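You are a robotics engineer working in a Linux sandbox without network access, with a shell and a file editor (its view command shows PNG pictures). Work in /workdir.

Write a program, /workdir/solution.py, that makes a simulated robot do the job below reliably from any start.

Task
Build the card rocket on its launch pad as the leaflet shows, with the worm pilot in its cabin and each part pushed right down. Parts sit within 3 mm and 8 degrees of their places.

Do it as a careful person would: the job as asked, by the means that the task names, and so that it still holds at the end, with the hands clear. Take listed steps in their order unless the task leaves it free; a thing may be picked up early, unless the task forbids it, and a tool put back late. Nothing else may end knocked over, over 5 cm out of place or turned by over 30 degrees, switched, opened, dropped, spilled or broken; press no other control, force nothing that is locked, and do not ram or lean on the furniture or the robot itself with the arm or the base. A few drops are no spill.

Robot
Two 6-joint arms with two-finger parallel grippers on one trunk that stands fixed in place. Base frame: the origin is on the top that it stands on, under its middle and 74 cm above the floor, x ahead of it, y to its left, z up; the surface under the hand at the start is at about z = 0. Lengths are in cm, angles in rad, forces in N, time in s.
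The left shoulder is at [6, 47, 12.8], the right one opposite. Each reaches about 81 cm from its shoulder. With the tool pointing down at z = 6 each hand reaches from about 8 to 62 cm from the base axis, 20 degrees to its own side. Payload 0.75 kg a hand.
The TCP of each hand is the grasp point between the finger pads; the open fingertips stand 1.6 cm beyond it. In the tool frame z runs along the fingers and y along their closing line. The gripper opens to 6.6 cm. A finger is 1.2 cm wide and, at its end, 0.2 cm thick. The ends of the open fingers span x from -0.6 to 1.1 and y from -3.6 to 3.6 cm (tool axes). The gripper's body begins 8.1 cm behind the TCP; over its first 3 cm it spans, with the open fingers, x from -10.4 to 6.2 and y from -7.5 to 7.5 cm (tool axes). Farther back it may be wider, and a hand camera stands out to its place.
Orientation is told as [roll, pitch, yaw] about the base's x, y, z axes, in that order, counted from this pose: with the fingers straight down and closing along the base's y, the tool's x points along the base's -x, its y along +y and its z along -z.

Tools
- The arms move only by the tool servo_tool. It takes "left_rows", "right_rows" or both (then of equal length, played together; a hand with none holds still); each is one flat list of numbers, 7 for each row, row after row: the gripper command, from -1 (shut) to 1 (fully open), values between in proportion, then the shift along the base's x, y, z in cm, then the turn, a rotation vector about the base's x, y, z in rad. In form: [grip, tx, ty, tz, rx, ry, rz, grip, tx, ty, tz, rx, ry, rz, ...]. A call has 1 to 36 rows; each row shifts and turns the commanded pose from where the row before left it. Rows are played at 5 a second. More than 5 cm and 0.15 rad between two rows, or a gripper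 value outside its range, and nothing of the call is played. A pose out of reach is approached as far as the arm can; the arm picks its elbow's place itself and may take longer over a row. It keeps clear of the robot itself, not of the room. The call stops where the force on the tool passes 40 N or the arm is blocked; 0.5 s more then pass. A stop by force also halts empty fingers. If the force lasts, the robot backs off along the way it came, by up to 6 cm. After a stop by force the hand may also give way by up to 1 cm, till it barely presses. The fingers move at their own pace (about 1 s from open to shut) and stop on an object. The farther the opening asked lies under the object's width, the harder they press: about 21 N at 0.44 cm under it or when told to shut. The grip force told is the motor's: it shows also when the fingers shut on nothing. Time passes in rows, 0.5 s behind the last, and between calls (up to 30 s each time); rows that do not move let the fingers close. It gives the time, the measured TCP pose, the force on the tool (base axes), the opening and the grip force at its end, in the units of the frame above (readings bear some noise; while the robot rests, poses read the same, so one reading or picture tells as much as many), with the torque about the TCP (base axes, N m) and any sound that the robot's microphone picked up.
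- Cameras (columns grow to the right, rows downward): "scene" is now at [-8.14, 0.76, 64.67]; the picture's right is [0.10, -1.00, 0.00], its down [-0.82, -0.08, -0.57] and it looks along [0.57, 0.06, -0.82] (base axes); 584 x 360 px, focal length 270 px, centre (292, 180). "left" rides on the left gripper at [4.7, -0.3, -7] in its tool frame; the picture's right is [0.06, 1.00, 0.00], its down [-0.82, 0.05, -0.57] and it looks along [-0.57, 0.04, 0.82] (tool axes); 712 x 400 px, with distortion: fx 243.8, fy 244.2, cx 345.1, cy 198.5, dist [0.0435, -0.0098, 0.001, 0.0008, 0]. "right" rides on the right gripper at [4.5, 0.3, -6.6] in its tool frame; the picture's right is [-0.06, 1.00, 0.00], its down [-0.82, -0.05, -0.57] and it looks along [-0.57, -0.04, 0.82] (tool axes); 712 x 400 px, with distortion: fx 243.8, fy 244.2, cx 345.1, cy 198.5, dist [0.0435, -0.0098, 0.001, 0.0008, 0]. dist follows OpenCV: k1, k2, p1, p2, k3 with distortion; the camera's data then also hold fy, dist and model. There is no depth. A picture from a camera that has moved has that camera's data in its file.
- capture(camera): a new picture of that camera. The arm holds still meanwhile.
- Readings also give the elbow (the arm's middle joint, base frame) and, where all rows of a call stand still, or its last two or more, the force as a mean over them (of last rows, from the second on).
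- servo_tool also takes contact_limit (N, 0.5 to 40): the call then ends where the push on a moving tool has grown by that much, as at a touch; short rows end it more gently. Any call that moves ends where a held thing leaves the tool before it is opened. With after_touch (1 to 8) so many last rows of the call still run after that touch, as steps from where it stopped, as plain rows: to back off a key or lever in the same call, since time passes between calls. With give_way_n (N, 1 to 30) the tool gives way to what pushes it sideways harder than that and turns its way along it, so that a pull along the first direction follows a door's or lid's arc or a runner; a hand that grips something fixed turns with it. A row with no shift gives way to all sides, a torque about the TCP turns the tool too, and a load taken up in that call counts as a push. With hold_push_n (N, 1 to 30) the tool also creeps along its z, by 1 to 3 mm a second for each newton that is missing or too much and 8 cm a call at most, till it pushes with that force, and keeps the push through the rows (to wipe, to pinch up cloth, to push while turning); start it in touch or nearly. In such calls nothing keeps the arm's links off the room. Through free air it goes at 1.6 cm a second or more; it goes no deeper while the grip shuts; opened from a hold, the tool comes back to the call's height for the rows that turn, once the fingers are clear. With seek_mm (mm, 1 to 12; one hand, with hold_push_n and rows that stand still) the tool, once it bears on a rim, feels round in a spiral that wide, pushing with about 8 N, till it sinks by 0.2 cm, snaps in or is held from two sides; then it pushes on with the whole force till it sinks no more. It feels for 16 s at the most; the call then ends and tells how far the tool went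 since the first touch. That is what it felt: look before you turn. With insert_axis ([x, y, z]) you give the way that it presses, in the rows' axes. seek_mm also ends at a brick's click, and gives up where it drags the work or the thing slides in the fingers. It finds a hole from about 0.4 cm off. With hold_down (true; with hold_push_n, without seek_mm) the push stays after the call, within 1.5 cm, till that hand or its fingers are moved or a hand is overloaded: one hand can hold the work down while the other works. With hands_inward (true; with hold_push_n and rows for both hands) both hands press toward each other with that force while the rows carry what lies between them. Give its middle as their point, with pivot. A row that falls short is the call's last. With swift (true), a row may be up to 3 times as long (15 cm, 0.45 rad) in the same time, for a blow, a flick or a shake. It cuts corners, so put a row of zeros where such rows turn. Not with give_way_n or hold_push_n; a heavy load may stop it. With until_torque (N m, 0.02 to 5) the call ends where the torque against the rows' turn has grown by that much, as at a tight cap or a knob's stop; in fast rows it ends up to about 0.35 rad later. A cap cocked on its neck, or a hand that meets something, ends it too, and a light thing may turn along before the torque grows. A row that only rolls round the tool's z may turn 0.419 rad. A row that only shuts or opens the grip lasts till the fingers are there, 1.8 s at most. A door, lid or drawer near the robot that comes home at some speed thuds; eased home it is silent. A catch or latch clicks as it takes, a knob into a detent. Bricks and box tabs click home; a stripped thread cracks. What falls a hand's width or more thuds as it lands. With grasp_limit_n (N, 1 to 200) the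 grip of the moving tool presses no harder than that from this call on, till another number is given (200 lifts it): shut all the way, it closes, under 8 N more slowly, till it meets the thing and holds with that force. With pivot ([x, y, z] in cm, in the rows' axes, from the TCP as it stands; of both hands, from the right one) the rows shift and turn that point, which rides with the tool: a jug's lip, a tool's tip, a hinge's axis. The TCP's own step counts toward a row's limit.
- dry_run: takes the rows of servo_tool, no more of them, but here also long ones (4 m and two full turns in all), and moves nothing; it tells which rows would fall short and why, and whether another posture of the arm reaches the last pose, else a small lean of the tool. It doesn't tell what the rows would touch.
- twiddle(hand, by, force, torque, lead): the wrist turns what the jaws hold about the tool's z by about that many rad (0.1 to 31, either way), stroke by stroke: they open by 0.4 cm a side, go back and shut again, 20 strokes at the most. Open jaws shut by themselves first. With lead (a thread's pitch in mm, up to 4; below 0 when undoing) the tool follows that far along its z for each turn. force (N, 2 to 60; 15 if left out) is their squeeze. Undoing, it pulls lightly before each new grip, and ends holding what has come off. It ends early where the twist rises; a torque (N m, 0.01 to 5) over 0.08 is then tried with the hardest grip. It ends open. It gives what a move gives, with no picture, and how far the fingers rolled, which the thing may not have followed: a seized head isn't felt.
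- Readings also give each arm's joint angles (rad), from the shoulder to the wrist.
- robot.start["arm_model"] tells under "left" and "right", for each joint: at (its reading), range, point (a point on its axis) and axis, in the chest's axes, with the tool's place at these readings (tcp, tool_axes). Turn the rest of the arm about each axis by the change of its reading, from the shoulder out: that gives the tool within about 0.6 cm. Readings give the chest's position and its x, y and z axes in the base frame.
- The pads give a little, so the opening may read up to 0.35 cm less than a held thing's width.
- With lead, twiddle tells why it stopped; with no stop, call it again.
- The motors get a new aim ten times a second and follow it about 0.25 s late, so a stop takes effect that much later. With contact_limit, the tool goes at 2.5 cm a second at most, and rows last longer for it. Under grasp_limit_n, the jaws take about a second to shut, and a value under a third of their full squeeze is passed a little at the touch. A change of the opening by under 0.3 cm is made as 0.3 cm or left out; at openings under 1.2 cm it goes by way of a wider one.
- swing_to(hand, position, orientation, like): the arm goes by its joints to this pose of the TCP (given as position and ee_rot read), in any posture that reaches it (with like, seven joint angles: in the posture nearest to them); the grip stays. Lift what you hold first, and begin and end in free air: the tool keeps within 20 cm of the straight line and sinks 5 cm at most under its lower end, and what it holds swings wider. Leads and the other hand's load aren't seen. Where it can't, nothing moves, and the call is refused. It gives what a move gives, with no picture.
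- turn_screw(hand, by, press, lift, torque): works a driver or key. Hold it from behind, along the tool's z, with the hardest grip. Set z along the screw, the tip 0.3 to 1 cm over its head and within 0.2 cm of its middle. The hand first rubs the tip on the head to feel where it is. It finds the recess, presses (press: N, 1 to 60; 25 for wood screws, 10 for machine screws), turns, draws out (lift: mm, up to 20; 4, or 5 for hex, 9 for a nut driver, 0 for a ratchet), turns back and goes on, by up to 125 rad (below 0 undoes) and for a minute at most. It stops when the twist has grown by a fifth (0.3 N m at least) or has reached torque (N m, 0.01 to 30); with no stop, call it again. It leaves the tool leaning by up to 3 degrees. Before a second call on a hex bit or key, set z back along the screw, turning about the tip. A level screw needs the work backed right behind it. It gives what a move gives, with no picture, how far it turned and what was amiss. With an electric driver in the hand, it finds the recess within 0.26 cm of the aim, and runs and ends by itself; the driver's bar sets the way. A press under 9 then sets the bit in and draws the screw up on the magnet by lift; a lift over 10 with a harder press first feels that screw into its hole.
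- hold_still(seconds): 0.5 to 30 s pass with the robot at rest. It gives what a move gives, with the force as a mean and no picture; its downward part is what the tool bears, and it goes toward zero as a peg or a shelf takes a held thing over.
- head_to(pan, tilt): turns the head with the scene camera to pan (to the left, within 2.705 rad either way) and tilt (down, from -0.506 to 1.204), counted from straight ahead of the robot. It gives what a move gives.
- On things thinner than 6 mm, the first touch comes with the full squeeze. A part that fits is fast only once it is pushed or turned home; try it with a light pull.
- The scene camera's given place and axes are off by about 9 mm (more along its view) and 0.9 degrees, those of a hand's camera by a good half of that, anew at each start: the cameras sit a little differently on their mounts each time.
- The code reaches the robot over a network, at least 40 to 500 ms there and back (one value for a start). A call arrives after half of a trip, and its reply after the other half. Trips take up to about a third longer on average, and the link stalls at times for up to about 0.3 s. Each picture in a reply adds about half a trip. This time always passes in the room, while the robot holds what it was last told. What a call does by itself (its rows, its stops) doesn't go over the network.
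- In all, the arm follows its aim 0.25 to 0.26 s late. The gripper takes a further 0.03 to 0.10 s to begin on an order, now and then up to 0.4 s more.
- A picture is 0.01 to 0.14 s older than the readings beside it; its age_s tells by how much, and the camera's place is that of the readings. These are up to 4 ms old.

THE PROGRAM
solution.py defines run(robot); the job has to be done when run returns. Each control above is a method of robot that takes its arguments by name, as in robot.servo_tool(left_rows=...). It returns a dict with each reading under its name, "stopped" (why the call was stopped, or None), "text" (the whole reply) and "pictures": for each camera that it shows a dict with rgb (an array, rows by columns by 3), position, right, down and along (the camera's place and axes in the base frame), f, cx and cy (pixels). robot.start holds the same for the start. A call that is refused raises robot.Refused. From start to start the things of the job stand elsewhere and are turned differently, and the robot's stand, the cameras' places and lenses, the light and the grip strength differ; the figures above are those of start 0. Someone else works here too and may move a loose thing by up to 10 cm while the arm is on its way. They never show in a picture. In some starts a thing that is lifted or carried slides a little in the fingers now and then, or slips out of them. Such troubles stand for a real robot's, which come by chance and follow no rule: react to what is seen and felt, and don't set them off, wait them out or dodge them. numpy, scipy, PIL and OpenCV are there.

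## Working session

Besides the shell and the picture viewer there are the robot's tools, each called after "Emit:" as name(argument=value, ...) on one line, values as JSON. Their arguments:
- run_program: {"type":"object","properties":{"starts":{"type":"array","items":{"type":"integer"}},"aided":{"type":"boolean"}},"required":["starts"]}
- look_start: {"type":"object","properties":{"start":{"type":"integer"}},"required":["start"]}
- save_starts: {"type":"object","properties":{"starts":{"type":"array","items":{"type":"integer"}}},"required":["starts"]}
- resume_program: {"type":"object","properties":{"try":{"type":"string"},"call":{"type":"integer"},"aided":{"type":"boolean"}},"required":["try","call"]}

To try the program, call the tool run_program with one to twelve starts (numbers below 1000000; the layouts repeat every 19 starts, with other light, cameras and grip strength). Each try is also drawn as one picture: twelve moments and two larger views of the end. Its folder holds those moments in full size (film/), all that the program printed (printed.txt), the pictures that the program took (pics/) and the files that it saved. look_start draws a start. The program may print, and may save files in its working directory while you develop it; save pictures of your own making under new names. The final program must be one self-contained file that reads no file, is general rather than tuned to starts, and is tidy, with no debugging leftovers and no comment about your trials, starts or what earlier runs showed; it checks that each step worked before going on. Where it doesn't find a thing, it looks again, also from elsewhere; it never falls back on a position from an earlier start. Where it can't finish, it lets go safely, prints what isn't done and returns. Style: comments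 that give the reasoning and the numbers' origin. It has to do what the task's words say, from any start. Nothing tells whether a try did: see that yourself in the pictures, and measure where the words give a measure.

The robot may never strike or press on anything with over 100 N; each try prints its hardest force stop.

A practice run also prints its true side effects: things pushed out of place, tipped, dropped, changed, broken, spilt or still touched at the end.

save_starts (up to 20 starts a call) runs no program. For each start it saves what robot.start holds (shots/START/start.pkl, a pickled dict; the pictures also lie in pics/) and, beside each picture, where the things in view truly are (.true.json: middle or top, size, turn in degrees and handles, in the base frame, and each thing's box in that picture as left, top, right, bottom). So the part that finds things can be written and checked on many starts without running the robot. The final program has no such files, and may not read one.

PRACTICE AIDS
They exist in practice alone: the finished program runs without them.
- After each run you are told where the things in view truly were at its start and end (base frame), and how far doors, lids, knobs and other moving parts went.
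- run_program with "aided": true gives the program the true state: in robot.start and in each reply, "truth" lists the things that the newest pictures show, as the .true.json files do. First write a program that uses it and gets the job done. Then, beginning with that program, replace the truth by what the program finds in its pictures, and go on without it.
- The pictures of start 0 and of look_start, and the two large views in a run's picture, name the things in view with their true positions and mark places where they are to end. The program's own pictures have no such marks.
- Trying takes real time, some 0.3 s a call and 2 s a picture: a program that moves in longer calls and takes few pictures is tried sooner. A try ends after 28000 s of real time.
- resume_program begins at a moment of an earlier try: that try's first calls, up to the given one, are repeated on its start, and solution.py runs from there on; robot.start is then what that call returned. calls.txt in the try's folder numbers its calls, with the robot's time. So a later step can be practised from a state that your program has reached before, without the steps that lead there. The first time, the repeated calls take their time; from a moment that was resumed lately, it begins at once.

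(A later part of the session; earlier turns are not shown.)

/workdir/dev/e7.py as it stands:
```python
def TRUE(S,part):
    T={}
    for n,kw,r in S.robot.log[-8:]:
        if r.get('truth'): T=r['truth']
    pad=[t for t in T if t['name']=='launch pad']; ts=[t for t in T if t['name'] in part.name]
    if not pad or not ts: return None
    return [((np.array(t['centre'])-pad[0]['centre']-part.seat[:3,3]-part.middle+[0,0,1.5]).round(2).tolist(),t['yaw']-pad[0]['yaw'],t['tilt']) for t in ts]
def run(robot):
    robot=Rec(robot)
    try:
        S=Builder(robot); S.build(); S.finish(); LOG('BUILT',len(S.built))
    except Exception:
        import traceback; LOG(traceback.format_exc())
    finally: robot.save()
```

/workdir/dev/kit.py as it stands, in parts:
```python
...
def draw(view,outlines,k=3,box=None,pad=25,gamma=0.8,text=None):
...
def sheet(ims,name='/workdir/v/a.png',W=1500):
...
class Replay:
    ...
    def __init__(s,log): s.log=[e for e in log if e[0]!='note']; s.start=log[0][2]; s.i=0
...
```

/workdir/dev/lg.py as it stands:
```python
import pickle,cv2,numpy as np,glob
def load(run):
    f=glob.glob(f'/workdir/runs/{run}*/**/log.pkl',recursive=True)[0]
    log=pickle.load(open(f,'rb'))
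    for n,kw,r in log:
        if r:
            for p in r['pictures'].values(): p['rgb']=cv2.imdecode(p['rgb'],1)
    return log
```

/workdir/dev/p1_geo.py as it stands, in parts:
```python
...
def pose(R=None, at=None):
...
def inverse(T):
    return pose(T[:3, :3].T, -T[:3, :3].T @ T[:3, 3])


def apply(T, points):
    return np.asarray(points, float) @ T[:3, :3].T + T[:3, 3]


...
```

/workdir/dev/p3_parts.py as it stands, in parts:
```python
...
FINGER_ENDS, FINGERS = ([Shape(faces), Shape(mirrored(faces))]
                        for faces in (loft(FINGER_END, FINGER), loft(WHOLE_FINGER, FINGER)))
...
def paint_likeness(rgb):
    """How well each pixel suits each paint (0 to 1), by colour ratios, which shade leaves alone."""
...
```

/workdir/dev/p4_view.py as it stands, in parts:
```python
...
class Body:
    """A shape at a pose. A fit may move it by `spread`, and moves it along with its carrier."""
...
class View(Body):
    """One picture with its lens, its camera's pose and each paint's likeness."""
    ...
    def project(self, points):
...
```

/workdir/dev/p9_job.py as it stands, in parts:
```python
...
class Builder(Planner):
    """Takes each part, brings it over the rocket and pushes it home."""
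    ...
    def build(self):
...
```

Emit:
run_program(starts=[1002,1004,1005,1006,1008,1009,1011,1012,1013,1014], aided=true)

```text
start 1002: the program ran to its end; ended at 627 s after 453 calls; force stops 0; side effects: none; picture: runs/025_start1002/film.png
truly, at the start (base frame, cm): launch pad middle [28.4, 0.0, 2.4], turned -87.0 degrees; fin card middle [14.5, 7.4, 3.6], turned -87.0 degrees; fin card middle [15.3, -8.6, 3.6], turned -87.0 degrees; slit tube middle [18.1, 18.7, 4.5], turned -171.0 degrees; cabin deck middle [36.7, -19.1, 2.7], turned 91.0 degrees; worm pilot middle [18.4, -20.9, 3.4], turned 41.0 degrees; cabin tube middle [31.2, 20.2, 4.1], turned -176.0 degrees; nose cone middle [3.7, -16.6, 2.0], turned 31.0 degrees; rocket project board middle [35.9, 0.4, 1.2], turned -87.0 degrees; rocket leaflet middle [51.7, 1.1, 14.2], turned -87.0 degrees
truly, at the end (base frame, cm): launch pad middle [28.5, 0.0, 2.4], turned -88.0 degrees; fin card middle [28.5, 0.0, 5.4], turned -88.0 degrees; fin card middle [28.5, 0.0, 5.4], turned -178.0 degrees; slit tube middle [28.5, 0.0, 8.4], turned -178.0 degrees; cabin deck middle [28.5, 0.0, 12.3], turned 120.0 degrees; worm pilot middle [28.6, -0.1, 15.5], turned -87.0 degrees; cabin tube middle [28.6, 0.0, 16.2], turned -179.0 degrees; nose cone middle [28.5, -0.1, 21.5], turned 82.0 degrees; rocket project board middle [35.9, 0.4, 1.2], turned -87.0 degrees; blue tape gun middle [21.3, 67.7, 2.9], turned 5.0 degrees; rocket leaflet middle [51.7, 1.1, 14.2], turned -87.0 degrees
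The rocket is built.

start 1004: the program ran to its end; ended at 614 s after 467 calls; force stops 0; side effects: none; picture: runs/025_start1004/film.png
truly, at the start (base frame, cm): launch pad middle [27.7, -6.2, 2.4], turned 138.0 degrees; fin card middle [13.8, 2.5, 3.6], turned -88.0 degrees; fin card middle [14.4, -13.5, 3.6], turned -88.0 degrees; slit tube middle [30.9, 12.1, 4.5], turned 167.0 degrees; cabin deck middle [36.0, -26.3, 2.7], turned -125.0 degrees; worm pilot middle [18.4, -24.5, 3.4], turned 172.0 degrees; cabin tube middle [27.4, 24.2, 3.2], turned -50.0 degrees; nose cone middle [27.4, -24.5, 4.2], turned 4.0 degrees; rocket leaflet middle [50.9, -4.2, 14.2], turned -88.0 degrees; rocket project board middle [35.1, -4.8, 1.2], turned -88.0 degrees
truly, at the end (base frame, cm): launch pad middle [27.8, -6.2, 2.4], turned 139.0 degrees; fin card middle [27.8, -6.2, 5.4], turned -41.0 degrees; fin card middle [27.8, -6.2, 5.4], turned -131.0 degrees; slit tube middle [27.8, -6.2, 8.4], turned 138.0 degrees; cabin deck middle [27.9, -6.2, 12.3], turned -79.0 degrees; worm pilot middle [27.9, -6.3, 15.5], turned -38.0 degrees; cabin tube middle [27.9, -6.2, 16.2], turned -42.0 degrees; nose cone middle [27.9, -6.3, 21.5], turned 23.0 degrees; rocket project board middle [35.1, -4.7, 1.2], turned -88.0 degrees; rocket leaflet middle [50.9, -4.2, 14.2], turned -88.0 degrees; blue tape gun middle [21.3, 67.7, 2.9], turned 5.0 degrees
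The rocket is built.

start 1005: the program ran to its end; ended at 1028 s after 702 calls; force stops 0; side effects: none; picture: runs/025_start1005/film.png
truly, at the start (base frame, cm): launch pad middle [34.9, 3.4, 2.4], turned 117.0 degrees; fin card middle [20.5, 9.0, 3.6], turned -92.0 degrees; fin card middle [19.9, -7.0, 3.6], turned -92.0 degrees; slit tube middle [32.3, 26.2, 4.0], turned -55.0 degrees; cabin deck middle [18.9, -19.1, 2.7], turned 128.0 degrees; worm pilot middle [30.8, -13.1, 3.4], turned 159.0 degrees; cabin tube middle [40.5, 18.8, 4.1], turned 29.0 degrees; nose cone middle [28.3, -24.3, 3.7], turned -84.0 degrees; rocket project board middle [41.2, 0.3, 1.2], turned -92.0 degrees; rocket leaflet middle [57.1, -0.3, 14.2], turned -92.0 degrees
truly, at the end (base frame, cm): launch pad middle [33.2, 9.1, 2.4], turned 116.0 degrees; fin card middle [33.2, 9.1, 5.4], turned -64.0 degrees; fin card middle [33.2, 9.1, 5.4], turned 26.0 degrees; slit tube middle [33.1, 9.1, 8.4], turned -154.0 degrees; cabin deck middle [33.1, 9.2, 12.3], turned 157.0 degrees; worm pilot middle [33.1, 9.2, 15.5], turned -63.0 degrees; cabin tube middle [33.1, 9.2, 16.2], turned 26.0 degrees; nose cone middle [30.2, -17.1, 4.2], turned -142.0 degrees; blue tape gun middle [26.3, 67.7, 2.9], turned 5.0 degrees; rocket project board middle [41.2, 0.3, 1.2], turned -92.0 degrees
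Setback: the rocket is no longer where it was.
Setback: the worm pilot cannot be made out over the rocket.
Not in place: nose cone.

start 1006: the program ran to its end; ended at 923 s after 440 calls; force stops 0; side effects: none; picture: runs/025_start1006/film.png
truly, at the start (base frame, cm): launch pad middle [33.7, -2.5, 2.4], turned -90.0 degrees; fin card middle [20.2, 5.5, 3.6], turned -90.0 degrees; fin card middle [20.2, -10.5, 3.6], turned -90.0 degrees; slit tube middle [33.0, 25.1, 3.6], turned 13.0 degrees; cabin deck middle [30.6, -26.7, 2.3], turned 173.0 degrees; worm pilot middle [25.7, -19.5, 3.4], turned -90.0 degrees; cabin tube middle [27.5, 13.5, 4.1], turned 54.0 degrees; nose cone middle [21.5, -32.4, 2.0], turned -119.0 degrees; rocket project board middle [41.2, -2.5, 1.2], turned -90.0 degrees; rocket leaflet middle [57.1, -2.5, 14.2], turned -90.0 degrees
truly, at the end (base frame, cm): launch pad middle [33.7, -2.5, 2.4], turned -91.0 degrees; fin card middle [33.7, -2.5, 5.4], turned -91.0 degrees; fin card middle [33.7, -2.5, 5.4], turned 179.0 degrees; slit tube middle [33.7, -2.5, 8.4], turned -1.0 degrees; cabin deck middle [33.7, -2.6, 12.3], turned -67.0 degrees; worm pilot middle [33.7, -2.6, 15.5], turned -90.0 degrees; cabin tube middle [33.7, -2.5, 16.2], turned 89.0 degrees; nose cone middle [21.5, -32.4, 2.0], turned -119.0 degrees; rocket project board middle [41.2, -2.5, 1.2], turned -90.0 degrees; blue tape gun middle [26.4, 67.7, 2.9], turned 5.0 degrees; rocket leaflet middle [57.1, -2.5, 14.2], turned -90.0 degrees
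Setback: the nose cone cannot be turned the right way.
Setback: the nose cone cannot be turned the right way.
Setback: the nose cone cannot be turned the right way.
Setback: the nose cone cannot be turned the right way.
Setback: the nose cone cannot be turned the right way.
Setback: the nose cone cannot be turned the right way.
Setback: the nose cone cannot be turned the right way.
Setback: the nose cone cannot be turned the right way.
Not in place: nose cone.

start 1008: the program ran to its end; ended at 589 s after 492 calls; force stops 0; side effects: none; picture: runs/025_start1008/film.png
truly, at the start (base frame, cm): launch pad middle [31.9, -4.8, 2.4], turned 143.0 degrees; fin card middle [15.9, 0.9, 3.6], turned -80.0 degrees; fin card middle [18.7, -14.9, 3.6], turned -80.0 degrees; slit tube middle [22.5, 15.1, 4.5], turned 71.0 degrees; cabin deck middle [41.9, -19.4, 2.7], turned -80.0 degrees; worm pilot middle [24.8, -25.0, 3.4], turned 7.0 degrees; cabin tube middle [32.0, 16.7, 4.1], turned 160.0 degrees; nose cone middle [15.7, -23.0, 4.2], turned -3.0 degrees; rocket leaflet middle [53.6, -0.5, 14.2], turned -80.0 degrees; rocket project board middle [38.0, -3.3, 1.2], turned -80.0 degrees
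truly, at the end (base frame, cm): launch pad middle [31.8, -5.0, 2.4], turned 143.0 degrees; fin card middle [31.8, -5.0, 5.4], turned -37.0 degrees; fin card middle [31.8, -5.0, 5.4], turned -127.0 degrees; slit tube middle [31.8, -5.0, 8.4], turned 53.0 degrees; cabin deck middle [31.7, -5.0, 12.3], turned -67.0 degrees; worm pilot middle [31.8, -5.0, 15.5], turned -37.0 degrees; cabin tube middle [31.7, -5.0, 16.2], turned 143.0 degrees; nose cone middle [31.7, -4.9, 21.5], turned -21.0 degrees; rocket project board middle [38.0, -3.3, 1.2], turned -80.0 degrees; rocket leaflet middle [53.6, -0.5, 14.2], turned -80.0 degrees
The rocket is built.

start 1009: the program ran to its end; ended at 931 s after 571 calls; force stops 0; side effects: none; picture: runs/025_start1009/film.png
truly, at the start (base frame, cm): launch pad middle [38.7, -2.5, 2.4], turned -90.0 degrees; fin card middle [25.2, 5.5, 3.6], turned -90.0 degrees; fin card middle [25.2, -10.5, 3.6], turned -90.0 degrees; slit tube middle [32.5, 25.0, 3.6], turned 55.0 degrees; cabin deck middle [25.6, -26.6, 2.3], turned -163.0 degrees; worm pilot middle [32.4, -21.0, 3.4], turned 100.0 degrees; cabin tube middle [41.9, 14.9, 4.1], turned -101.0 degrees; nose cone middle [38.6, -23.8, 4.2], turned 101.0 degrees; rocket project board middle [46.2, -2.5, 1.2], turned -90.0 degrees; rocket leaflet middle [62.1, -2.5, 14.2], turned -90.0 degrees
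truly, at the end (base frame, cm): launch pad middle [38.6, -2.5, 2.4], turned -90.0 degrees; fin card middle [38.7, -2.5, 5.4], turned -90.0 degrees; slit tube middle [38.7, -2.5, 8.4], turned 0.0 degrees; cabin deck middle [38.7, -2.5, 12.3], turned -39.0 degrees; worm pilot middle [38.7, -2.5, 15.5], turned -97.0 degrees; cabin tube middle [38.7, -2.4, 16.2], turned -91.0 degrees; nose cone middle [38.7, -2.4, 21.5], turned 114.0 degrees; blue tape gun middle [31.3, 67.7, 2.9], turned 5.0 degrees; rocket project board middle [46.2, -2.5, 1.2], turned -90.0 degrees
The rocket is built.

start 1011: the program ran to its end; ended at 807 s after 457 calls; force stops 0; side effects: none; picture: runs/025_start1011/film.png
truly, at the start (base frame, cm): launch pad middle [34.1, -7.7, 2.4], turned -91.0 degrees; fin card middle [20.8, 0.6, 3.6], turned -91.0 degrees; fin card middle [20.5, -15.3, 3.6], turned -91.0 degrees; slit tube middle [9.5, 7.5, 2.4], turned -2.0 degrees; cabin deck middle [37.9, -26.0, 2.7], turned 176.0 degrees; worm pilot middle [22.9, -28.7, 3.4], turned 7.0 degrees; cabin tube middle [35.6, 10.1, 4.1], turned 126.0 degrees; nose cone middle [24.6, -23.1, 4.2], turned 5.0 degrees; rocket project board middle [41.6, -7.8, 1.2], turned -91.0 degrees; rocket leaflet middle [57.5, -8.2, 14.2], turned -91.0 degrees
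truly, at the end (base frame, cm): launch pad middle [34.1, -7.8, 2.4], turned -89.0 degrees; fin card middle [34.1, -7.8, 5.4], turned -89.0 degrees; fin card middle [34.1, -7.7, 5.4], turned -179.0 degrees; slit tube middle [34.1, -7.8, 8.4], turned -89.0 degrees; cabin deck middle [34.1, -7.7, 12.3], turned -152.0 degrees; worm pilot middle [34.1, -7.8, 15.5], turned -88.0 degrees; cabin tube middle [34.1, -7.7, 16.2], turned 92.0 degrees; nose cone middle [34.1, -7.8, 21.5], turned 6.0 degrees; rocket project board middle [41.7, -7.8, 1.2], turned -91.0 degrees; blue tape gun middle [26.4, 62.7, 2.9], turned 5.0 degrees; rocket leaflet middle [57.5, -8.2, 14.2], turned -91.0 degrees
Setback: the left arm stopped (stopped in row 5 (left hand): the held thing left the tool; the commanded pose is now the measured one).
Setback: the slit tube has slipped out of the fingers.
The rocket is built.

start 1012: the program ran to its end; ended at 615 s after 451 calls; force stops 0; side effects: none; picture: runs/025_start1012/film.png
truly, at the start (base frame, cm): launch pad middle [37.5, -2.4, 2.4], turned 160.0 degrees; fin card middle [24.2, 9.4, 3.6], turned -96.0 degrees; fin card middle [22.6, -6.5, 3.6], turned -96.0 degrees; slit tube middle [46.0, 21.8, 4.5], turned 55.0 degrees; cabin deck middle [21.5, -17.3, 2.7], turned -79.0 degrees; worm pilot middle [32.6, -16.6, 3.4], turned -76.0 degrees; cabin tube middle [24.5, 21.4, 4.1], turned -114.0 degrees; nose cone middle [42.3, -20.7, 4.2], turned 144.0 degrees; rocket project board middle [44.3, -0.6, 1.2], turned -96.0 degrees; rocket leaflet middle [60.1, -2.1, 14.2], turned -96.0 degrees
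truly, at the end (base frame, cm): launch pad middle [37.5, -2.3, 2.4], turned 160.0 degrees; fin card middle [37.6, -2.3, 5.4], turned -20.0 degrees; fin card middle [37.5, -2.3, 5.4], turned -110.0 degrees; slit tube middle [37.5, -2.3, 8.4], turned 69.0 degrees; cabin deck middle [37.6, -2.4, 12.3], turned -66.0 degrees; worm pilot middle [37.6, -2.4, 15.5], turned -21.0 degrees; cabin tube middle [37.6, -2.4, 16.2], turned -111.0 degrees; nose cone middle [37.5, -2.4, 21.5], turned 132.0 degrees; blue tape gun middle [31.4, 67.7, 2.9], turned 5.0 degrees; rocket project board middle [44.3, -0.6, 1.2], turned -96.0 degrees
Setback: the right arm stopped (stopped in row 5 (right hand): the held thing left the tool; the commanded pose is now the measured one).
Setback: the cabin deck has slipped out of the fingers.
The rocket is built.

start 1013: the program ran to its end; ended at 850 s after 491 calls; force stops 0; side effects: none; picture: runs/025_start1013/film.png
truly, at the start (base frame, cm): launch pad middle [28.7, -2.5, 2.4], turned -90.0 degrees; fin card middle [15.2, 5.5, 3.6], turned -90.0 degrees; fin card middle [15.2, -10.5, 3.6], turned -90.0 degrees; slit tube middle [22.4, 23.1, 4.0], turned 140.0 degrees; cabin deck middle [36.5, -25.3, 2.7], turned 59.0 degrees; worm pilot middle [22.6, -21.3, 3.4], turned -95.0 degrees; cabin tube middle [37.3, 25.5, 3.2], turned 142.0 degrees; nose cone middle [29.0, -17.2, 4.2], turned -84.0 degrees; rocket leaflet middle [52.1, -2.5, 14.2], turned -90.0 degrees; rocket project board middle [36.2, -2.5, 1.2], turned -90.0 degrees
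truly, at the end (base frame, cm): launch pad middle [28.7, -2.5, 2.4], turned -90.0 degrees; fin card middle [28.7, -2.5, 5.4], turned -90.0 degrees; fin card middle [28.8, -2.5, 5.4], turned 180.0 degrees; slit tube middle [28.7, -2.5, 8.4], turned 90.0 degrees; cabin deck middle [28.7, -2.4, 12.3], turned 91.0 degrees; worm pilot middle [28.7, -2.3, 15.5], turned -89.0 degrees; cabin tube middle [28.7, -2.4, 16.2], turned 91.0 degrees; nose cone middle [28.7, -2.4, 21.5], turned -85.0 degrees; rocket project board middle [36.2, -2.5, 1.2], turned -90.0 degrees; rocket leaflet middle [52.1, -2.5, 14.2], turned -90.0 degrees; blue tape gun middle [21.4, 67.7, 2.9], turned 5.0 degrees
Setback: the launch pad was moved while the hands looked at it.
Setback: the fingers did not get the cabin tube.
The rocket is built.

start 1014: the program ran to its end; ended at 607 s after 445 calls; force stops 0; side effects: none; picture: runs/025_start1014/film.png
truly, at the start (base frame, cm): launch pad middle [28.7, -7.5, 2.4], turned -90.0 degrees; fin card middle [15.2, 0.5, 3.6], turned -90.0 degrees; fin card middle [15.2, -15.5, 3.6], turned -90.0 degrees; slit tube middle [39.1, 18.7, 3.6], turned 3.0 degrees; cabin deck middle [30.3, -32.3, 2.2], turned 78.0 degrees; worm pilot middle [17.5, -25.9, 3.4], turned 116.0 degrees; cabin tube middle [15.9, 14.7, 4.1], turned -176.0 degrees; nose cone middle [28.2, -24.5, 4.2], turned -90.0 degrees; blue tape gun middle [21.4, 62.7, 2.9], turned 5.0 degrees; rocket leaflet middle [52.1, -7.5, 14.2], turned -90.0 degrees; rocket project board middle [36.2, -7.5, 1.2], turned -90.0 degrees
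truly, at the end (base frame, cm): launch pad middle [28.7, -7.5, 2.4], turned -90.0 degrees; fin card middle [28.8, -7.4, 5.4], turned -90.0 degrees; fin card middle [28.8, -7.4, 5.4], turned 180.0 degrees; slit tube middle [28.8, -7.4, 8.4], turned 0.0 degrees; cabin deck middle [28.9, -7.4, 12.3], turned -160.0 degrees; worm pilot middle [28.8, -7.4, 15.5], turned -91.0 degrees; cabin tube middle [28.9, -7.4, 16.2], turned 179.0 degrees; nose cone middle [28.9, -7.4, 21.5], turned -95.0 degrees; rocket project board middle [36.2, -7.5, 1.2], turned -90.0 degrees; blue tape gun middle [21.4, 62.7, 2.9], turned 5.0 degrees; rocket leaflet middle [52.1, -7.5, 14.2], turned -90.0 degrees
The rocket is built.
```

```bash
cd /workdir
for s in 1011 1012; do echo == $s; grep -B6 -A22 -m1 TROUBLE runs/025_start$s/out.txt | grep -v -E "measure|there|spot" | cut -c1-150; done; echo == 1005;  grep -E "plan|TROUBLE|placed|inspect nose" runs/025_start1005/out.txt | cut -c1-190 | tail -22; echo == 1006; grep -E "inspect nose|plan nose" runs/025_start1006/out.txt runs/022_start56/out.txt | cut -c1-200 | (head -4; tail -3)
```

```text
== 1011
[156] plan slit tube right 0.995 take [ 0.468  0.27  -0.841] put [ 0.026  0.841 -0.54 ] [0.017 0.54  0.841] at [33.66  -7.632  4.8  ] 1.0 696 8
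[156] plan slit tube right 0.88 take [ 0.348  0.603 -0.717] put [ 0.022  0.717 -0.697] [0.022 0.696 0.717] at [33.66  -7.632  4.8  ] 1.0 712 1
[156] plan slit tube left 0.38 take [-0.134 -0.255 -0.957] put [-0.064 -0.112 -0.992] [ 0.496  0.859 -0.129] at [27.501 13.712  3.3  ] 0.0 4896 25
[159] hover 0.896 [-0.1   -0.005  0.025  0.004 -0.001  0.001]
[163] settled [ 0.026 -0.006 -0.175] [ 0.006  0.001 -0.003]
[164] took [ 0.213 -0.162  0.043] 4.54
[166] TROUBLE the slit tube has slipped out of the fingers
[172] inspect slit tube 0.886 [8.663 7.415 2.443] 89.951
[174] inspect slit tube 0.89 [8.618 7.4   2.456] 89.89
[174] spin slit tube 100.602 [80, 106, 155, 106, 76, 67, 52, 31, 55, 48, 54, 56, 19, 44, 49, 41]
[174] plan slit tube right 0.965 take [-0.     0.622 -0.783] put [ 0.024  0.783 -0.622] [0.019 0.621 0.783] at [33.66  -7.632  4.8  ] 1.0 680 8
[174] plan slit tube right 1.564 take [-0.135  0.64  -0.757] put [ 0.763  0.179 -0.622] [0.605 0.142 0.783] at [33.66  -7.632  4.8  ] 1.0 632 38
[174] plan slit tube left 1.255 take [-0.135 -0.64  -0.757] put [-0.226 -0.75  -0.622] [ 0.179  0.595 -0.783] at [33.66  -7.632  4.8  ] 1.0 672 24
[174] plan slit tube left 0.911 take [ 0.    -0.697 -0.717] put [-0.022 -0.717 -0.697] [ 0.022  0.696 -0.717] at [33.66  -7.632  4.8  ] 1.0 664 3
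[174] plan slit tube left 1.121 take [ 0.188 -0.696 -0.693] put [ 0.164 -0.698 -0.697] [ 0.159 -0.678  0.717] at [33.66  -7.632  4.8  ] 1.0 652 23
[174] plan slit tube left 0.915 take [ 0.603 -0.348 -0.717] put [-0.022 -0.717 -0.697] [ 0.022  0.696 -0.717] at [33.66  -7.632  4.8  ] 1.0 588 2
[174] plan slit tube left 1.017 take [ 0.622  0.    -0.783] put [-0.024 -0.783 -0.622] [ 0.019  0.621 -0.783] at [33.66  -7.632  4.8  ] 1.0 624 3
[174] plan slit tube right 0.995 take [ 0.468  0.27  -0.841] put [ 0.026  0.841 -0.54 ] [0.017 0.54  0.841] at [33.66  -7.632  4.8  ] 1.0 696 8
[174] plan slit tube right 0.88 take [ 0.348  0.603 -0.717] put [ 0.022  0.717 -0.697] [0.022 0.696 0.717] at [33.66  -7.632  4.8  ] 1.0 712 1
[174] plan slit tube left 0.479 take [-0.152 -0.245 -0.958] put [-0.008 -0.144 -0.99 ] [-0.503 -0.855  0.129] at [27.501 13.712  3.3  ] 0.0 4896 34
[177] hover 0.981 [ 0.075  0.044 -0.045 -0.005  0.001  0.   ]
[183] settled [ 0.014 -0.035 -0.001] [0.013 0.    0.   ]
== 1012
[212] inspect cabin deck 0.943 [ 21.69  -16.842   2.662] 0.455
[214] inspect cabin deck 0.944 [ 21.69  -16.836   2.706] 0.416
[214] plan cabin deck right 0.475 take [ 0.087  0.185 -0.979] put [ 0.125  0.155 -0.98 ] [-0.615 -0.763 -0.199] at [37.585 -1.756 10.6  ] 1.0 7044 182
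[217] hover 0.923 [-0.     0.003  0.006 -0.004  0.001 -0.   ]
[222] settled [-0.004 -0.002 -0.021] [ 0.005  0.003 -0.02 ]
[223] took [-0.001 -0.001  0.126] 5.05
[226] TROUBLE the cabin deck has slipped out of the fingers
[231] inspect cabin deck 0.909 [ 21.866 -16.707   2.667] 0.532
[233] inspect cabin deck 0.862 [ 21.845 -16.716   2.701] 0.354
[233] plan cabin deck right 0.48 take [ 0.152  0.137 -0.979] put [ 0.105  0.169 -0.98 ] [-0.518 -0.832 -0.199] at [37.585 -1.756 10.6  ] 1.0 7068 185
[236] hover 0.924 [ 0.022  0.016 -0.023 -0.002  0.002 -0.   ]
[240] settled [ 0.017  0.038 -0.105] [-0.001  0.003  0.001]
[241] took [0.069 0.126 0.094] 5.04
[243] in hand cabin deck 0.794 [ 0.014 -0.011  0.012] [-0.003  0.004  0.001] 5.04
[245] in hand cabin deck 0.75 [-0.001  0.003  0.019] [ 0.001 -0.002 -0.   ] 5.04
== 1005
[459] plan nose cone right 0.078 take [ 0.036  0.301 -0.953] put [ 0.  0. -1.] [-0.55  -0.835  0.   ] at [ 29.792 -17.081   0.9  ] 1.0 6120 1
[493] inspect nose cone 0.976 [ 29.598 -17.13    4.445] 1.269
[495] inspect nose cone 0.967 [ 29.643 -17.115   4.354] 0.985
[495] plan nose cone right 0.003 take [ 0.124  0.156 -0.98 ] put [ 0.1    0.171 -0.98 ] [-0.496 -0.845 -0.199] at [ 29.792 -17.081   0.9  ] 1.0 6732 1
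[522] inspect nose cone 1.0 [ 29.678 -17.073   4.454] 1.522
[524] inspect nose cone 0.984 [ 29.694 -17.051   4.37 ] 1.072
[524] plan nose cone right 0.015 take [ 0.196  0.072 -0.978] put [ 0.106  0.168 -0.98 ] [-0.522 -0.83  -0.199] at [ 29.792 -17.081   0.9  ] 1.0 6744 1
[550] inspect nose cone 0.976 [ 29.535 -17.097   4.514] 2.378
[552] inspect nose cone 0.977 [ 29.636 -17.061   4.371] 1.197
[552] plan nose cone right 0.039 take [-0.037  0.181 -0.983] put [ 0.129  0.151 -0.98 ] [-0.636 -0.746 -0.199] at [ 29.792 -17.081   0.9  ] 1.0 6744 1
[579] inspect nose cone 0.992 [ 29.566 -16.973   4.484] 2.035
[581] inspect nose cone 0.978 [ 29.628 -16.977   4.379] 1.331
[581] plan nose cone right 0.043 take [ 0.12  -0.003 -0.993] put [ 0.079  0.061 -0.995] [-0.791 -0.603 -0.1  ] at [ 29.792 -17.081   0.9  ] 1.0 6768 2
[614] inspect nose cone 0.992 [ 29.645 -17.057   4.441] 1.434
[616] inspect nose cone 0.992 [ 29.65  -17.042   4.377] 1.046
[616] plan nose cone right 0.074 take [-0.041  0.074 -0.996] put [ 0.078  0.062 -0.995] [-0.782 -0.616 -0.1  ] at [ 29.792 -17.081   0.9  ] 1.0 6756 1
[649] inspect nose cone 0.984 [ 29.563 -17.206   4.467] 1.683
[651] inspect nose cone 0.976 [ 29.607 -17.188   4.398] 1.093
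[651] plan nose cone right 0.071 take [ 0.21  -0.052 -0.976] put [ 0.126  0.154 -0.98 ] [-0.619 -0.76  -0.199] at [ 29.792 -17.081   0.9  ] 1.0 6744 1
[678] inspect nose cone 0.984 [ 29.543 -17.06    4.511] 2.189
[680] inspect nose cone 0.984 [ 29.631 -17.034   4.388] 1.361
[680] plan nose cone right 0.078 take [ 0.021 -0.011 -1.   ] put [ 0.  0. -1.] [-0.621 -0.784  0.   ] at [ 29.792 -17.081   0.9  ] 1.0 6768 1
== 1006
runs/025_start1006/out.txt:[366] inspect nose cone 0.992 [ 21.46  -32.505   2.097] 108.262
runs/025_start1006/out.txt:[368] inspect nose cone 0.984 [ 21.288 -32.401   2.056] 108.111
runs/025_start1006/out.txt:[375] inspect nose cone 1.0 [ 21.438 -32.523   2.115] 108.35
runs/025_start1006/out.txt:[378] inspect nose cone 0.992 [ 21.271 -32.405   2.122] 108.146
```

```bash
cd /workdir; echo == 1009; grep -E "worm|\] off|TROUBLE" runs/025_start1009/out.txt | awk -F'[][]' '$2>300 && $2<440' | grep -v there | cut -c1-200; echo == 1013; grep -B14 -m1 TROUBLE runs/025_start1013/out.txt | cut -c1-150 | tail -9; echo == 1005; grep -B12 -A3 "cannot be made" runs/025_start1005/out.txt | cut -c1-210
```

```text
== 1009
[312] off [ 0.041 -0.043  0.096] [-0.01  -0.001  0.   ]
[322] inspect worm pilot 0.776 [ 32.497 -20.938   3.494] 0.964
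[324] inspect worm pilot 0.704 [ 32.529 -20.801   3.36 ] 1.652
[324] spin worm pilot 8.493 [4, 2, 0, 0, 0, 0, 0, 0, -1, -1, -1, -2, -2, -3, -3, -5, -6, -7, -7, -8, -10, -12, -12, -13, -13, -12, -12, -12, -13, -12, -12, -9, -8, -8, -7, -6, -4, 0, 0, -2, -2, 1]
[326] spin worm pilot 33.59 [9, 27, 15, -1, -3, 0, 12, 5, -3, -4, -3, -4, -3, -5, -5, -5, -6, -6, -7, -8, -11, -11, -12, -13, -12, -12, -12, -13, -14, -14, -13, -12, -11, -11, -12, -10, -6, 2, 11, -2,
[326] plan worm pilot right 0.045 take [ 0.277  0.045 -0.96 ] put [ 0.249  0.159 -0.955] [-0.805 -0.515 -0.296] at [ 30.284 -20.391   0.9  ] 1.0 6288 19
[339] in hand worm pilot 0.708 [-0.16   0.042  0.238] [0.003 0.004 0.005] 1.99
[341] in hand worm pilot 0.724 [ 0.134 -0.031 -0.234] [-0.011 -0.036  0.002] 1.99
[356] inspect worm pilot 0.859 [ 30.154 -20.308   3.604] 1.766
[358] inspect worm pilot 0.864 [ 30.289 -20.243   3.488] 0.984
[358] spin worm pilot 4.681 [-1, 0, 0, 0, 0, 0, 0, 0, 0, -1, -1, -1, -2, -2, -3, -4, -5, -6, -7, -8, -9, -12, -12, -13, -13, -12, -12, -12, -12, -12, -11, -10, -9, -6, -5, -7, -5, -3, -1, -2, -2, -2]
[360] spin worm pilot 30.25 [-2, 14, 23, -1, -7, -5, 4, 8, -3, -4, -4, -4, -4, -5, -5, -6, -7, -7, -8, -10, -11, -12, -13, -13, -11, -12, -13, -12, -13, -13, -12, -11, -9, -10, -12, -13, -11, -4, 3, 6
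[360] plan worm pilot right 0.041 take [ 0.225  0.177 -0.958] put [ 0.284  0.081 -0.955] [-0.919 -0.261 -0.296] at [ 30.284 -20.391   0.9  ] 1.0 6432 13
[371] in hand worm pilot 0.746 [ 0.044 -0.006  0.017] [-0.003 -0.076  0.013] 1.99
[373] in hand worm pilot 0.898 [-0.044  0.026 -0.012] [-0.005  0.04  -0.009] 1.99
[387] inspect worm pilot 0.892 [ 30.136 -20.318   3.639] 2.946
[389] inspect worm pilot 0.802 [ 30.233 -20.21    3.444] 1.218
[389] spin worm pilot 7.274 [4, 3, 0, 0, 0, 0, 0, 0, 0, -1, -1, -1, -2, -2, -3, -4, -6, -6, -7, -8, -9, -11, -12, -12, -13, -12, -12, -13, -12, -11, -12, -10, -10, -7, -7, -5, -2, 1, 1, -2, 1, 2]
[391] spin worm pilot 33.053 [24, 27, 2, -5, -1, 8, 12, 1, -3, -4, -3, -4, -3, -4, -4, -4, -6, -7, -7, -8, -9, -11, -12, -13, -13, -12, -12, -13, -14, -14, -13, -12, -12, -12, -12, -8, -3, 11, 10, -6,
[391] plan worm pilot right 0.768 take [-0.292 -0.068 -0.954] put [ 0.295  0.011 -0.955] [-0.955 -0.035 -0.296] at [38.738 -2.335 13.   ] 1.0 36 8
[403] in hand worm pilot 0.707 [ 0.132 -0.016 -0.094] [ 0.008 -0.009 -0.012] 1.99
[405] in hand worm pilot 0.74 [ 0.028  0.014 -0.019] [-0.015  0.005 -0.006] 1.99
[409] slide worm pilot [ 0.019  0.002 -0.031] [ 0.006 -0.006  0.011]
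[409] off [ 0.288  0.063 -2.935] [ 0.04  -0.019 -0.008]
[416] slide worm pilot [ 0.026  0.006 -0.06 ] [-0.005 -0.008 -0.017]
[416] off [ 0.032  0.013 -1.967] [ 0.003  0.001 -0.017]
[428] slide worm pilot [ 0.015  0.02  -0.031] [ 0.032 -0.019  0.074]
[428] off [ 0.021 -0.021  0.026] [0.004 0.027 0.061]
[432] placed worm pilot [ 0.081 -0.018 -0.045] 1.131 -3.306 [([0.1, 0.1, 0.0], -7.0, 0)]
== 1013
[27] sight 0.898 381 [ 0.112 -0.048  0.089  0.007  0.002  0.004]
[29] sight 0.991 341 [ 0.155 -0.552  0.079  0.014  0.007 -0.004]
[31] sight 0.899 415 [ 0.007 -0.097 -0.148  0.003  0.002 -0.001]
[33] sight 0.909 254 [0.022 0.129 0.216 0.009 0.007 0.002]
[34] calib 14 [0.161 0.29  0.145 0.005 0.006 0.005] [0.047 0.103 0.06  0.002 0.003 0.002]
[34] left [ 0.201  0.487  0.028 -3.831  1.345  0.12 ] [ 0.121 -0.16   0.464  0.004  0.014 -0.003]
[34] right [ 0.814 -0.123  0.038  0.927 -2.708  2.197] [ 0.392 -0.5   -1.21   0.002  0.014 -0.019]
[35]   there launch pad 0.495 [0.019 0.059 0.   ]
[35] TROUBLE the launch pad was moved while the hands looked at it
== 1005
[309] push 0 [-0.008  0.002 -0.076] [0.012 0.001 0.001] [ 2.4 -5.   1.9]
[310] push 0 [-0.069 -0.036  0.068] [ 0.013  0.005 -0.004] [-0.1 -1.4  1.4]
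[311] push 0 [-0.063 -0.064  0.06 ] [ 0.011  0.006 -0.004] [0.  1.7 1.3]
[312] push 0 [-0.052 -0.075  0.102] [ 0.01   0.006 -0.003] [-0.4  0.   3.6]
[313] push 1 [-0.033 -0.065  0.121] [ 0.01   0.005 -0.003] [0.2 0.4 7. ]
[316] measure 0.99/164 0.97/66 0.83/142 0.81/57 0.40/108 0.00/3 pad [-0.029  0.021  0.004  0.003 -0.001 -0.001] part [-0.007 -0.011 -0.015 -0.009  0.007 -0.002] side [-0.023  0.011  0.03 ]
[316] measure 0.99/164 0.95/66 0.83/143 0.80/56 0.39/108 0.00/3 pad [-0.029  0.021  0.004  0.003 -0.001 -0.001] part [-0.129 -0.029  0.48   0.006 -0.002  0.003] side [-0.023  0.011  0.029]
[316] measure 0.99/165 0.95/66 0.93/121 0.96/50 0.40/105 0.00/1 pad [-0.028  0.021  0.005  0.003 -0.001 -0.001] part [-0.105 -0.043 -0.159  0.035 -0.065 -0.106] side [-0.023  0.012  0.032]
[316] measure 0.99/164 0.94/66 0.83/142 0.82/57 0.19/103 0.06/2 pad [-0.029  0.021  0.004  0.003 -0.001 -0.001] part [-0.041  0.042  0.035  0.006  0.074  0.02 ] side [-0.024  0.011  0.029]
[316] measure 0.99/164 0.95/65 0.83/142 0.84/56 0.39/109 0.00/1 pad [-0.029  0.021  0.004  0.003 -0.001 -0.001] part [ 0.156  0.078 -0.52  -0.012  0.018 -0.014] side [-0.025  0.01   0.03 ]
[316] measure 0.99/164 0.94/66 0.83/142 0.80/56 0.05/125 0.00/2 pad [-0.028  0.021  0.004  0.003 -0.001 -0.001] part [-0.039 -0.031 -0.111  0.003 -0.006  0.001] side [-0.025  0.011  0.03 ]
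[316] measure 0.99/164 0.95/65 0.84/140 0.86/57 0.10/174 0.06/3 pad [-0.028  0.021  0.004  0.003 -0.001 -0.001] part [ 0.101  0.043  0.224  0.02   0.022 -0.005] side [-0.023  0.011  0.032]
[316] TROUBLE the worm pilot cannot be made out over the rocket
[323]   there launch pad 0.942 [0.102 0.028 0.   ]
[323]   there cabin tube 0.891 [-0.203  0.254 -0.064]
[323]   there nose cone 0.897 [ 0.481 -0.76   0.397]
```

```bash
cd /workdir/dev; cat rp.py; (time python3 rp.py 025_start1005 292 316) 2>&1 | tail -5
```

```text
"rp.py RUN [calls...] : replay a log through the present pieces; draw the fits made at these calls"
from kit import *
import kit,traceback
exec(open('/workdir/dev/e7.py').read(),kit.__dict__)
import os; os.chdir('/tmp')
log=load(sys.argv[1]); kit.Rec.save=lambda s:None
calls=[int(c) for c in sys.argv[2:]]; R=Replay(log); ims=[]
K=float(os.environ.get('K',2.5))
def DEBUG(fit):
    if R.i+1 in calls:
        for v in dict.fromkeys(p[0] for p in fit.pairs):
            O=[o for o,p in zip(fit.outlines,fit.pairs) if p[0] is v]
            pts=O[-1].at
            box=None if not len(pts) else np.r_[np.maximum(pts.min(0)-45,0),np.minimum(pts.max(0)+45,v.size)].astype(int)
            ims.append(draw(v,O,k=K,box=box,text=str(R.i+1)))
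        if R.i+1==max(calls): sheet(ims); raise SystemExit
kit.DEBUG=DEBUG
kit.run(R)
Setback: the rocket is no longer where it was.

real	0m41.580s
user	1m7.592s
sys	0m0.778s
```

View /workdir/v/a.png

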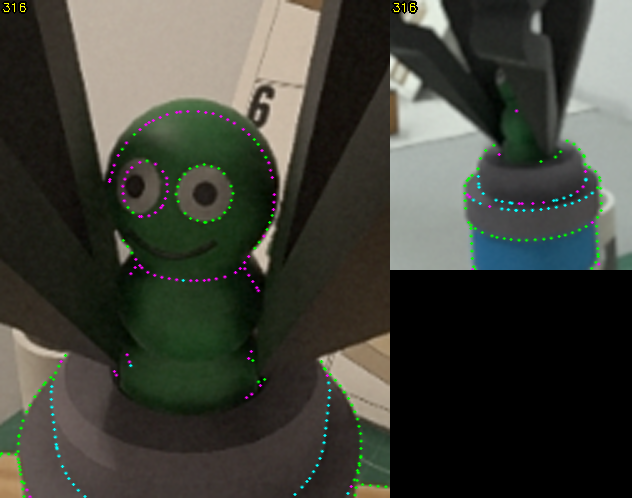

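```bash
cd /workdir/dev; grep -E "^\[(2[89][0-9]|30[0-9])\]" ../runs/025_start1005/out.txt | grep -v -E "push|there" | cut -c1-130 | awk '!/measure/ || !seen[$1]++'; (time python3 rp.py 025_start1009 409 416 428 432) 2>&1 | tail -3
```

```text
[285] settled [-0.033 -0.014  0.304] [0.001 0.004 0.   ]
[286] took [ 0.107 -0.184  0.688] 1.97
[288] in hand worm pilot 0.514 [-0.009 -0.018 -0.125] [-0.016 -0.004 -0.017] 1.97
[290] in hand worm pilot 0.55 [-0.046  0.05   0.127] [-0.023  0.014 -0.07 ] 1.97
[294] measure 1.00/93 0.95/60 0.71/146 0.93/76 0.53/135 0.61/23 pad [ 0.036 -0.017  0.032  0.002  0.001 -0.004] part [ 0.01  -0.00
[294] slide worm pilot [-0.019  0.03   0.051] [-0.011  0.007 -0.049]
[294] off [-0.161 -0.032 -5.189] [-0.03   0.016 -0.153]
[298] settled [-0.009  0.003 -0.026] [ 0.001 -0.013  0.007]
[300] measure 1.00/137 0.93/61 0.72/170 0.94/70 0.53/137 0.82/17 pad [0.007 0.004 0.047 0.001 0.001 0.002] part [-0.028 -0.024  0.
[300] slide worm pilot [ 0.033 -0.004 -0.054] [-0.003 -0.008 -0.007]
[300] off [ 0.026  0.039 -1.943] [-0.002 -0.006  0.002]
real	0m54.569s
user	1m28.511s
sys	0m0.722s
```

View /workdir/v/a.png

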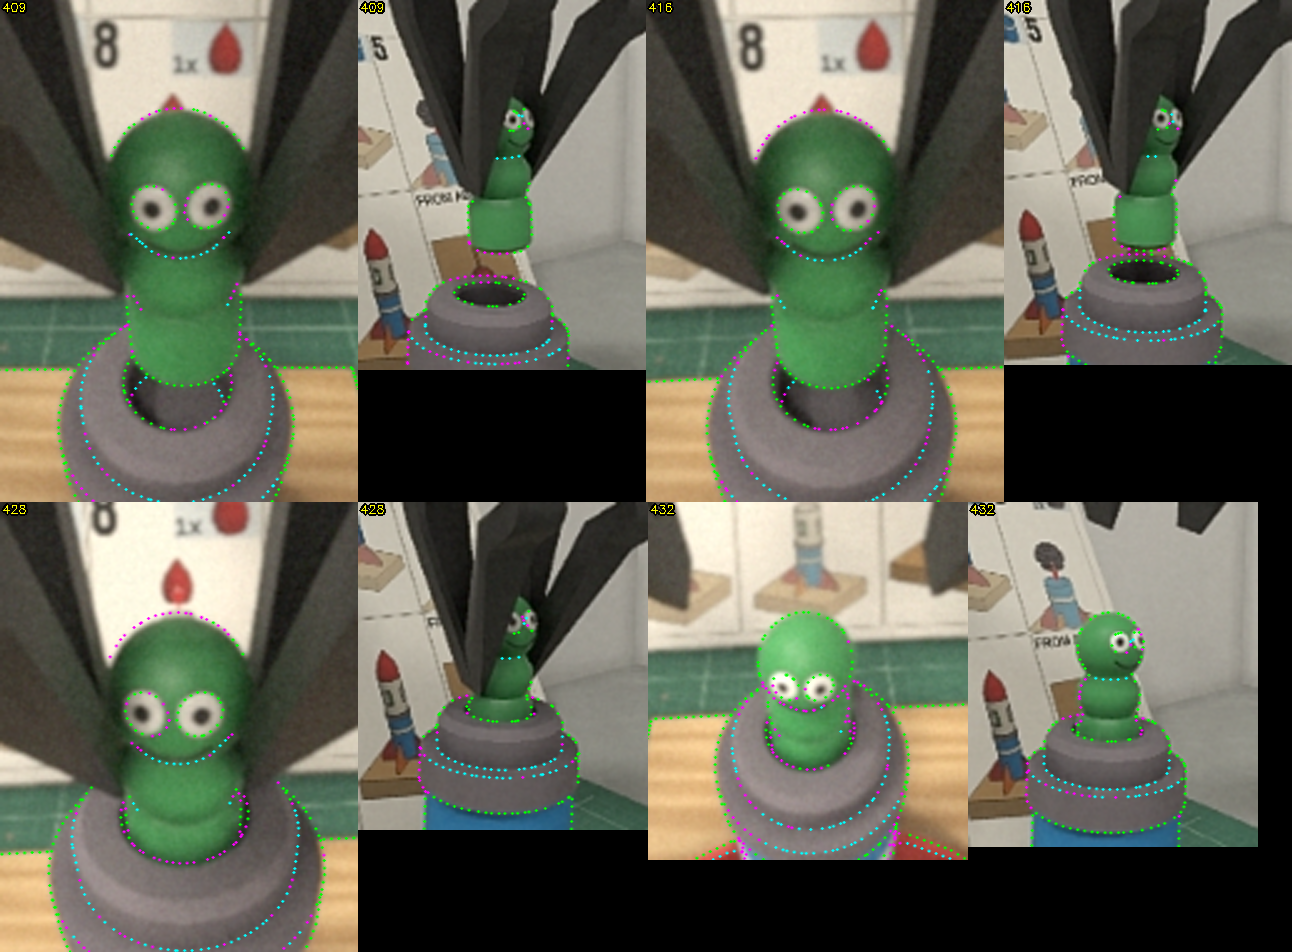

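```bash
cd /workdir/dev; mkdir -p old/v025; cp p[0-9]_*.py old/v025/; cat > t63.py <<'EOF'
"collect the measure fits of all parts from replays -> /tmp/m_RUN.pkl"
from kit import *
import kit,os
os.chdir('/tmp'); kit.LOG=lambda *a:None
for run in sys.argv[1:]:
    log=load(run); R=Replay(log); out=[]
    class B(Builder):
        def measure(s,arm,views,part,guesses):
            state=dict(call=R.i+1,part=s.parts.index(part),side=arm.side,board=s.board.copy(),pad=s.pad.pose.copy(),built=[b.pose.copy() for b in s.built],guesses=guesses,load=arm.load and arm.load[1],opening=arm.opening,
                views=[dict(png=cv2.imencode('.png',v.rgb.astype(np.uint8))[1],**{k:getattr(v,k) for k in ('pose','focal','centre','dist','size','white','tool','spread')},fingers=[T for _,T in v.fingers]) for v in views],
                truth=log[R.i][2].get('truth',[])+log[R.i-1][2].get('truth',[]))
            out.append(state); r=Builder.measure(s,arm,views,part,guesses); state['result']=r; state['pad_after']=s.pad.pose.copy(); return r
        def set_aside(s,part):
            pickle.dump(dict(board=s.board,pad=s.pad.pose,parts=[p.pose for p in s.parts],built=len(s.built),offsets=[a.offsets for a in s.arms],read=[a.read for a in s.arms]),open(f'/tmp/aside_{run}_{R.i}.pkl','wb'))
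            if part.name=='nose cone' and '1006' in run: raise EOFError
            Builder.set_aside(s,part)
    try: B(R).build()
    except EOFError as e: print(e)
    pickle.dump(out,open(f'/tmp/m_{run}.pkl','wb')); print(run,len(out),flush=True)
EOF
export OMP_NUM_THREADS=1 OPENBLAS_NUM_THREADS=1; (python3 t63.py 025_start1002 025_start1004 025_start1005 025_start1006 025_start1008 & python3 t63.py 025_start1009 025_start1011 025_start1012 025_start1013 025_start1014; wait) 2>&1 | grep -v Setback; ls /tmp/aside*
```

```text
025_start1002 28
025_start1009 35
025_start1004 30
025_start1011 28
025_start1012 30
025_start1005 29
025_start1013 30

025_start1006 24
025_start1014 29
025_start1008 33
/tmp/aside_025_start1002_378.pkl
/tmp/aside_025_start1005_322.pkl
/tmp/aside_025_start1005_458.pkl
/tmp/aside_025_start1005_494.pkl
/tmp/aside_025_start1005_523.pkl
/tmp/aside_025_start1005_551.pkl
/tmp/aside_025_start1005_580.pkl
/tmp/aside_025_start1005_615.pkl
/tmp/aside_025_start1005_650.pkl
/tmp/aside_025_start1005_679.pkl
/tmp/aside_025_start1006_367.pkl
/tmp/aside_025_start1009_325.pkl
/tmp/aside_025_start1009_359.pkl
/tmp/aside_025_start1011_155.pkl
/tmp/aside_025_start1011_173.pkl
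```

```bash
cd /workdir/dev; cat > mset.py <<'EOF'
"the saved measure calls: rebuild the views and call measure again with the present code"
from kit import *
import kit
def mview(d):
    v=View.__new__(View); Body.__init__(v,None,d['pose'],d['spread'])
    for k in ('focal','centre','dist','size','white','tool'): setattr(v,k,d[k])
    v.rgb=cv2.imdecode(d['png'],1).astype(np.float32); v.fingers=list(zip(FINGERS,d['fingers']))
    v.likeness=paint_likeness(cv2.GaussianBlur(v.rgb,(0,0),0.7)/v.white); return v
def cases(part=None):
    for f in sorted(glob.glob('/tmp/m_*.pkl')):
        for c in pickle.load(open(f,'rb')):
            if part is None or c['part']==part: c['run']=f[7:-4]; yield c
def true_of(c,name):
    ts=[t for t in c['truth'] if t['name']==name]; return ts[0] if ts else None
EOF
cat > t64.py <<'EOF'
from mset import *
ims=[]
for c in cases(4):
    if c['load'] is not None and len(ims)%2==0 and 'result' in c and c['run'] not in [i[0] for i in ims] or c['load'] is None and 'result' in c:
        v=mview(c['views'][0]); p=v.project(apply(inverse(v.pose)@c['result'][0],3.9*Z)); k=apply(inverse(v.pose)@c['result'][0],3.9*Z)[2]*0.6
        r=int(130/k); x,y=p.astype(int); ims.append((c['run'],draw(v,[],k=k,box=[x-r,y-r,x+r,y+r],gamma=.7)))
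sheet([i[1] for i in ims[:10]],W=1350)
EOF
python3 t64.py
```

```text
(no output)
```

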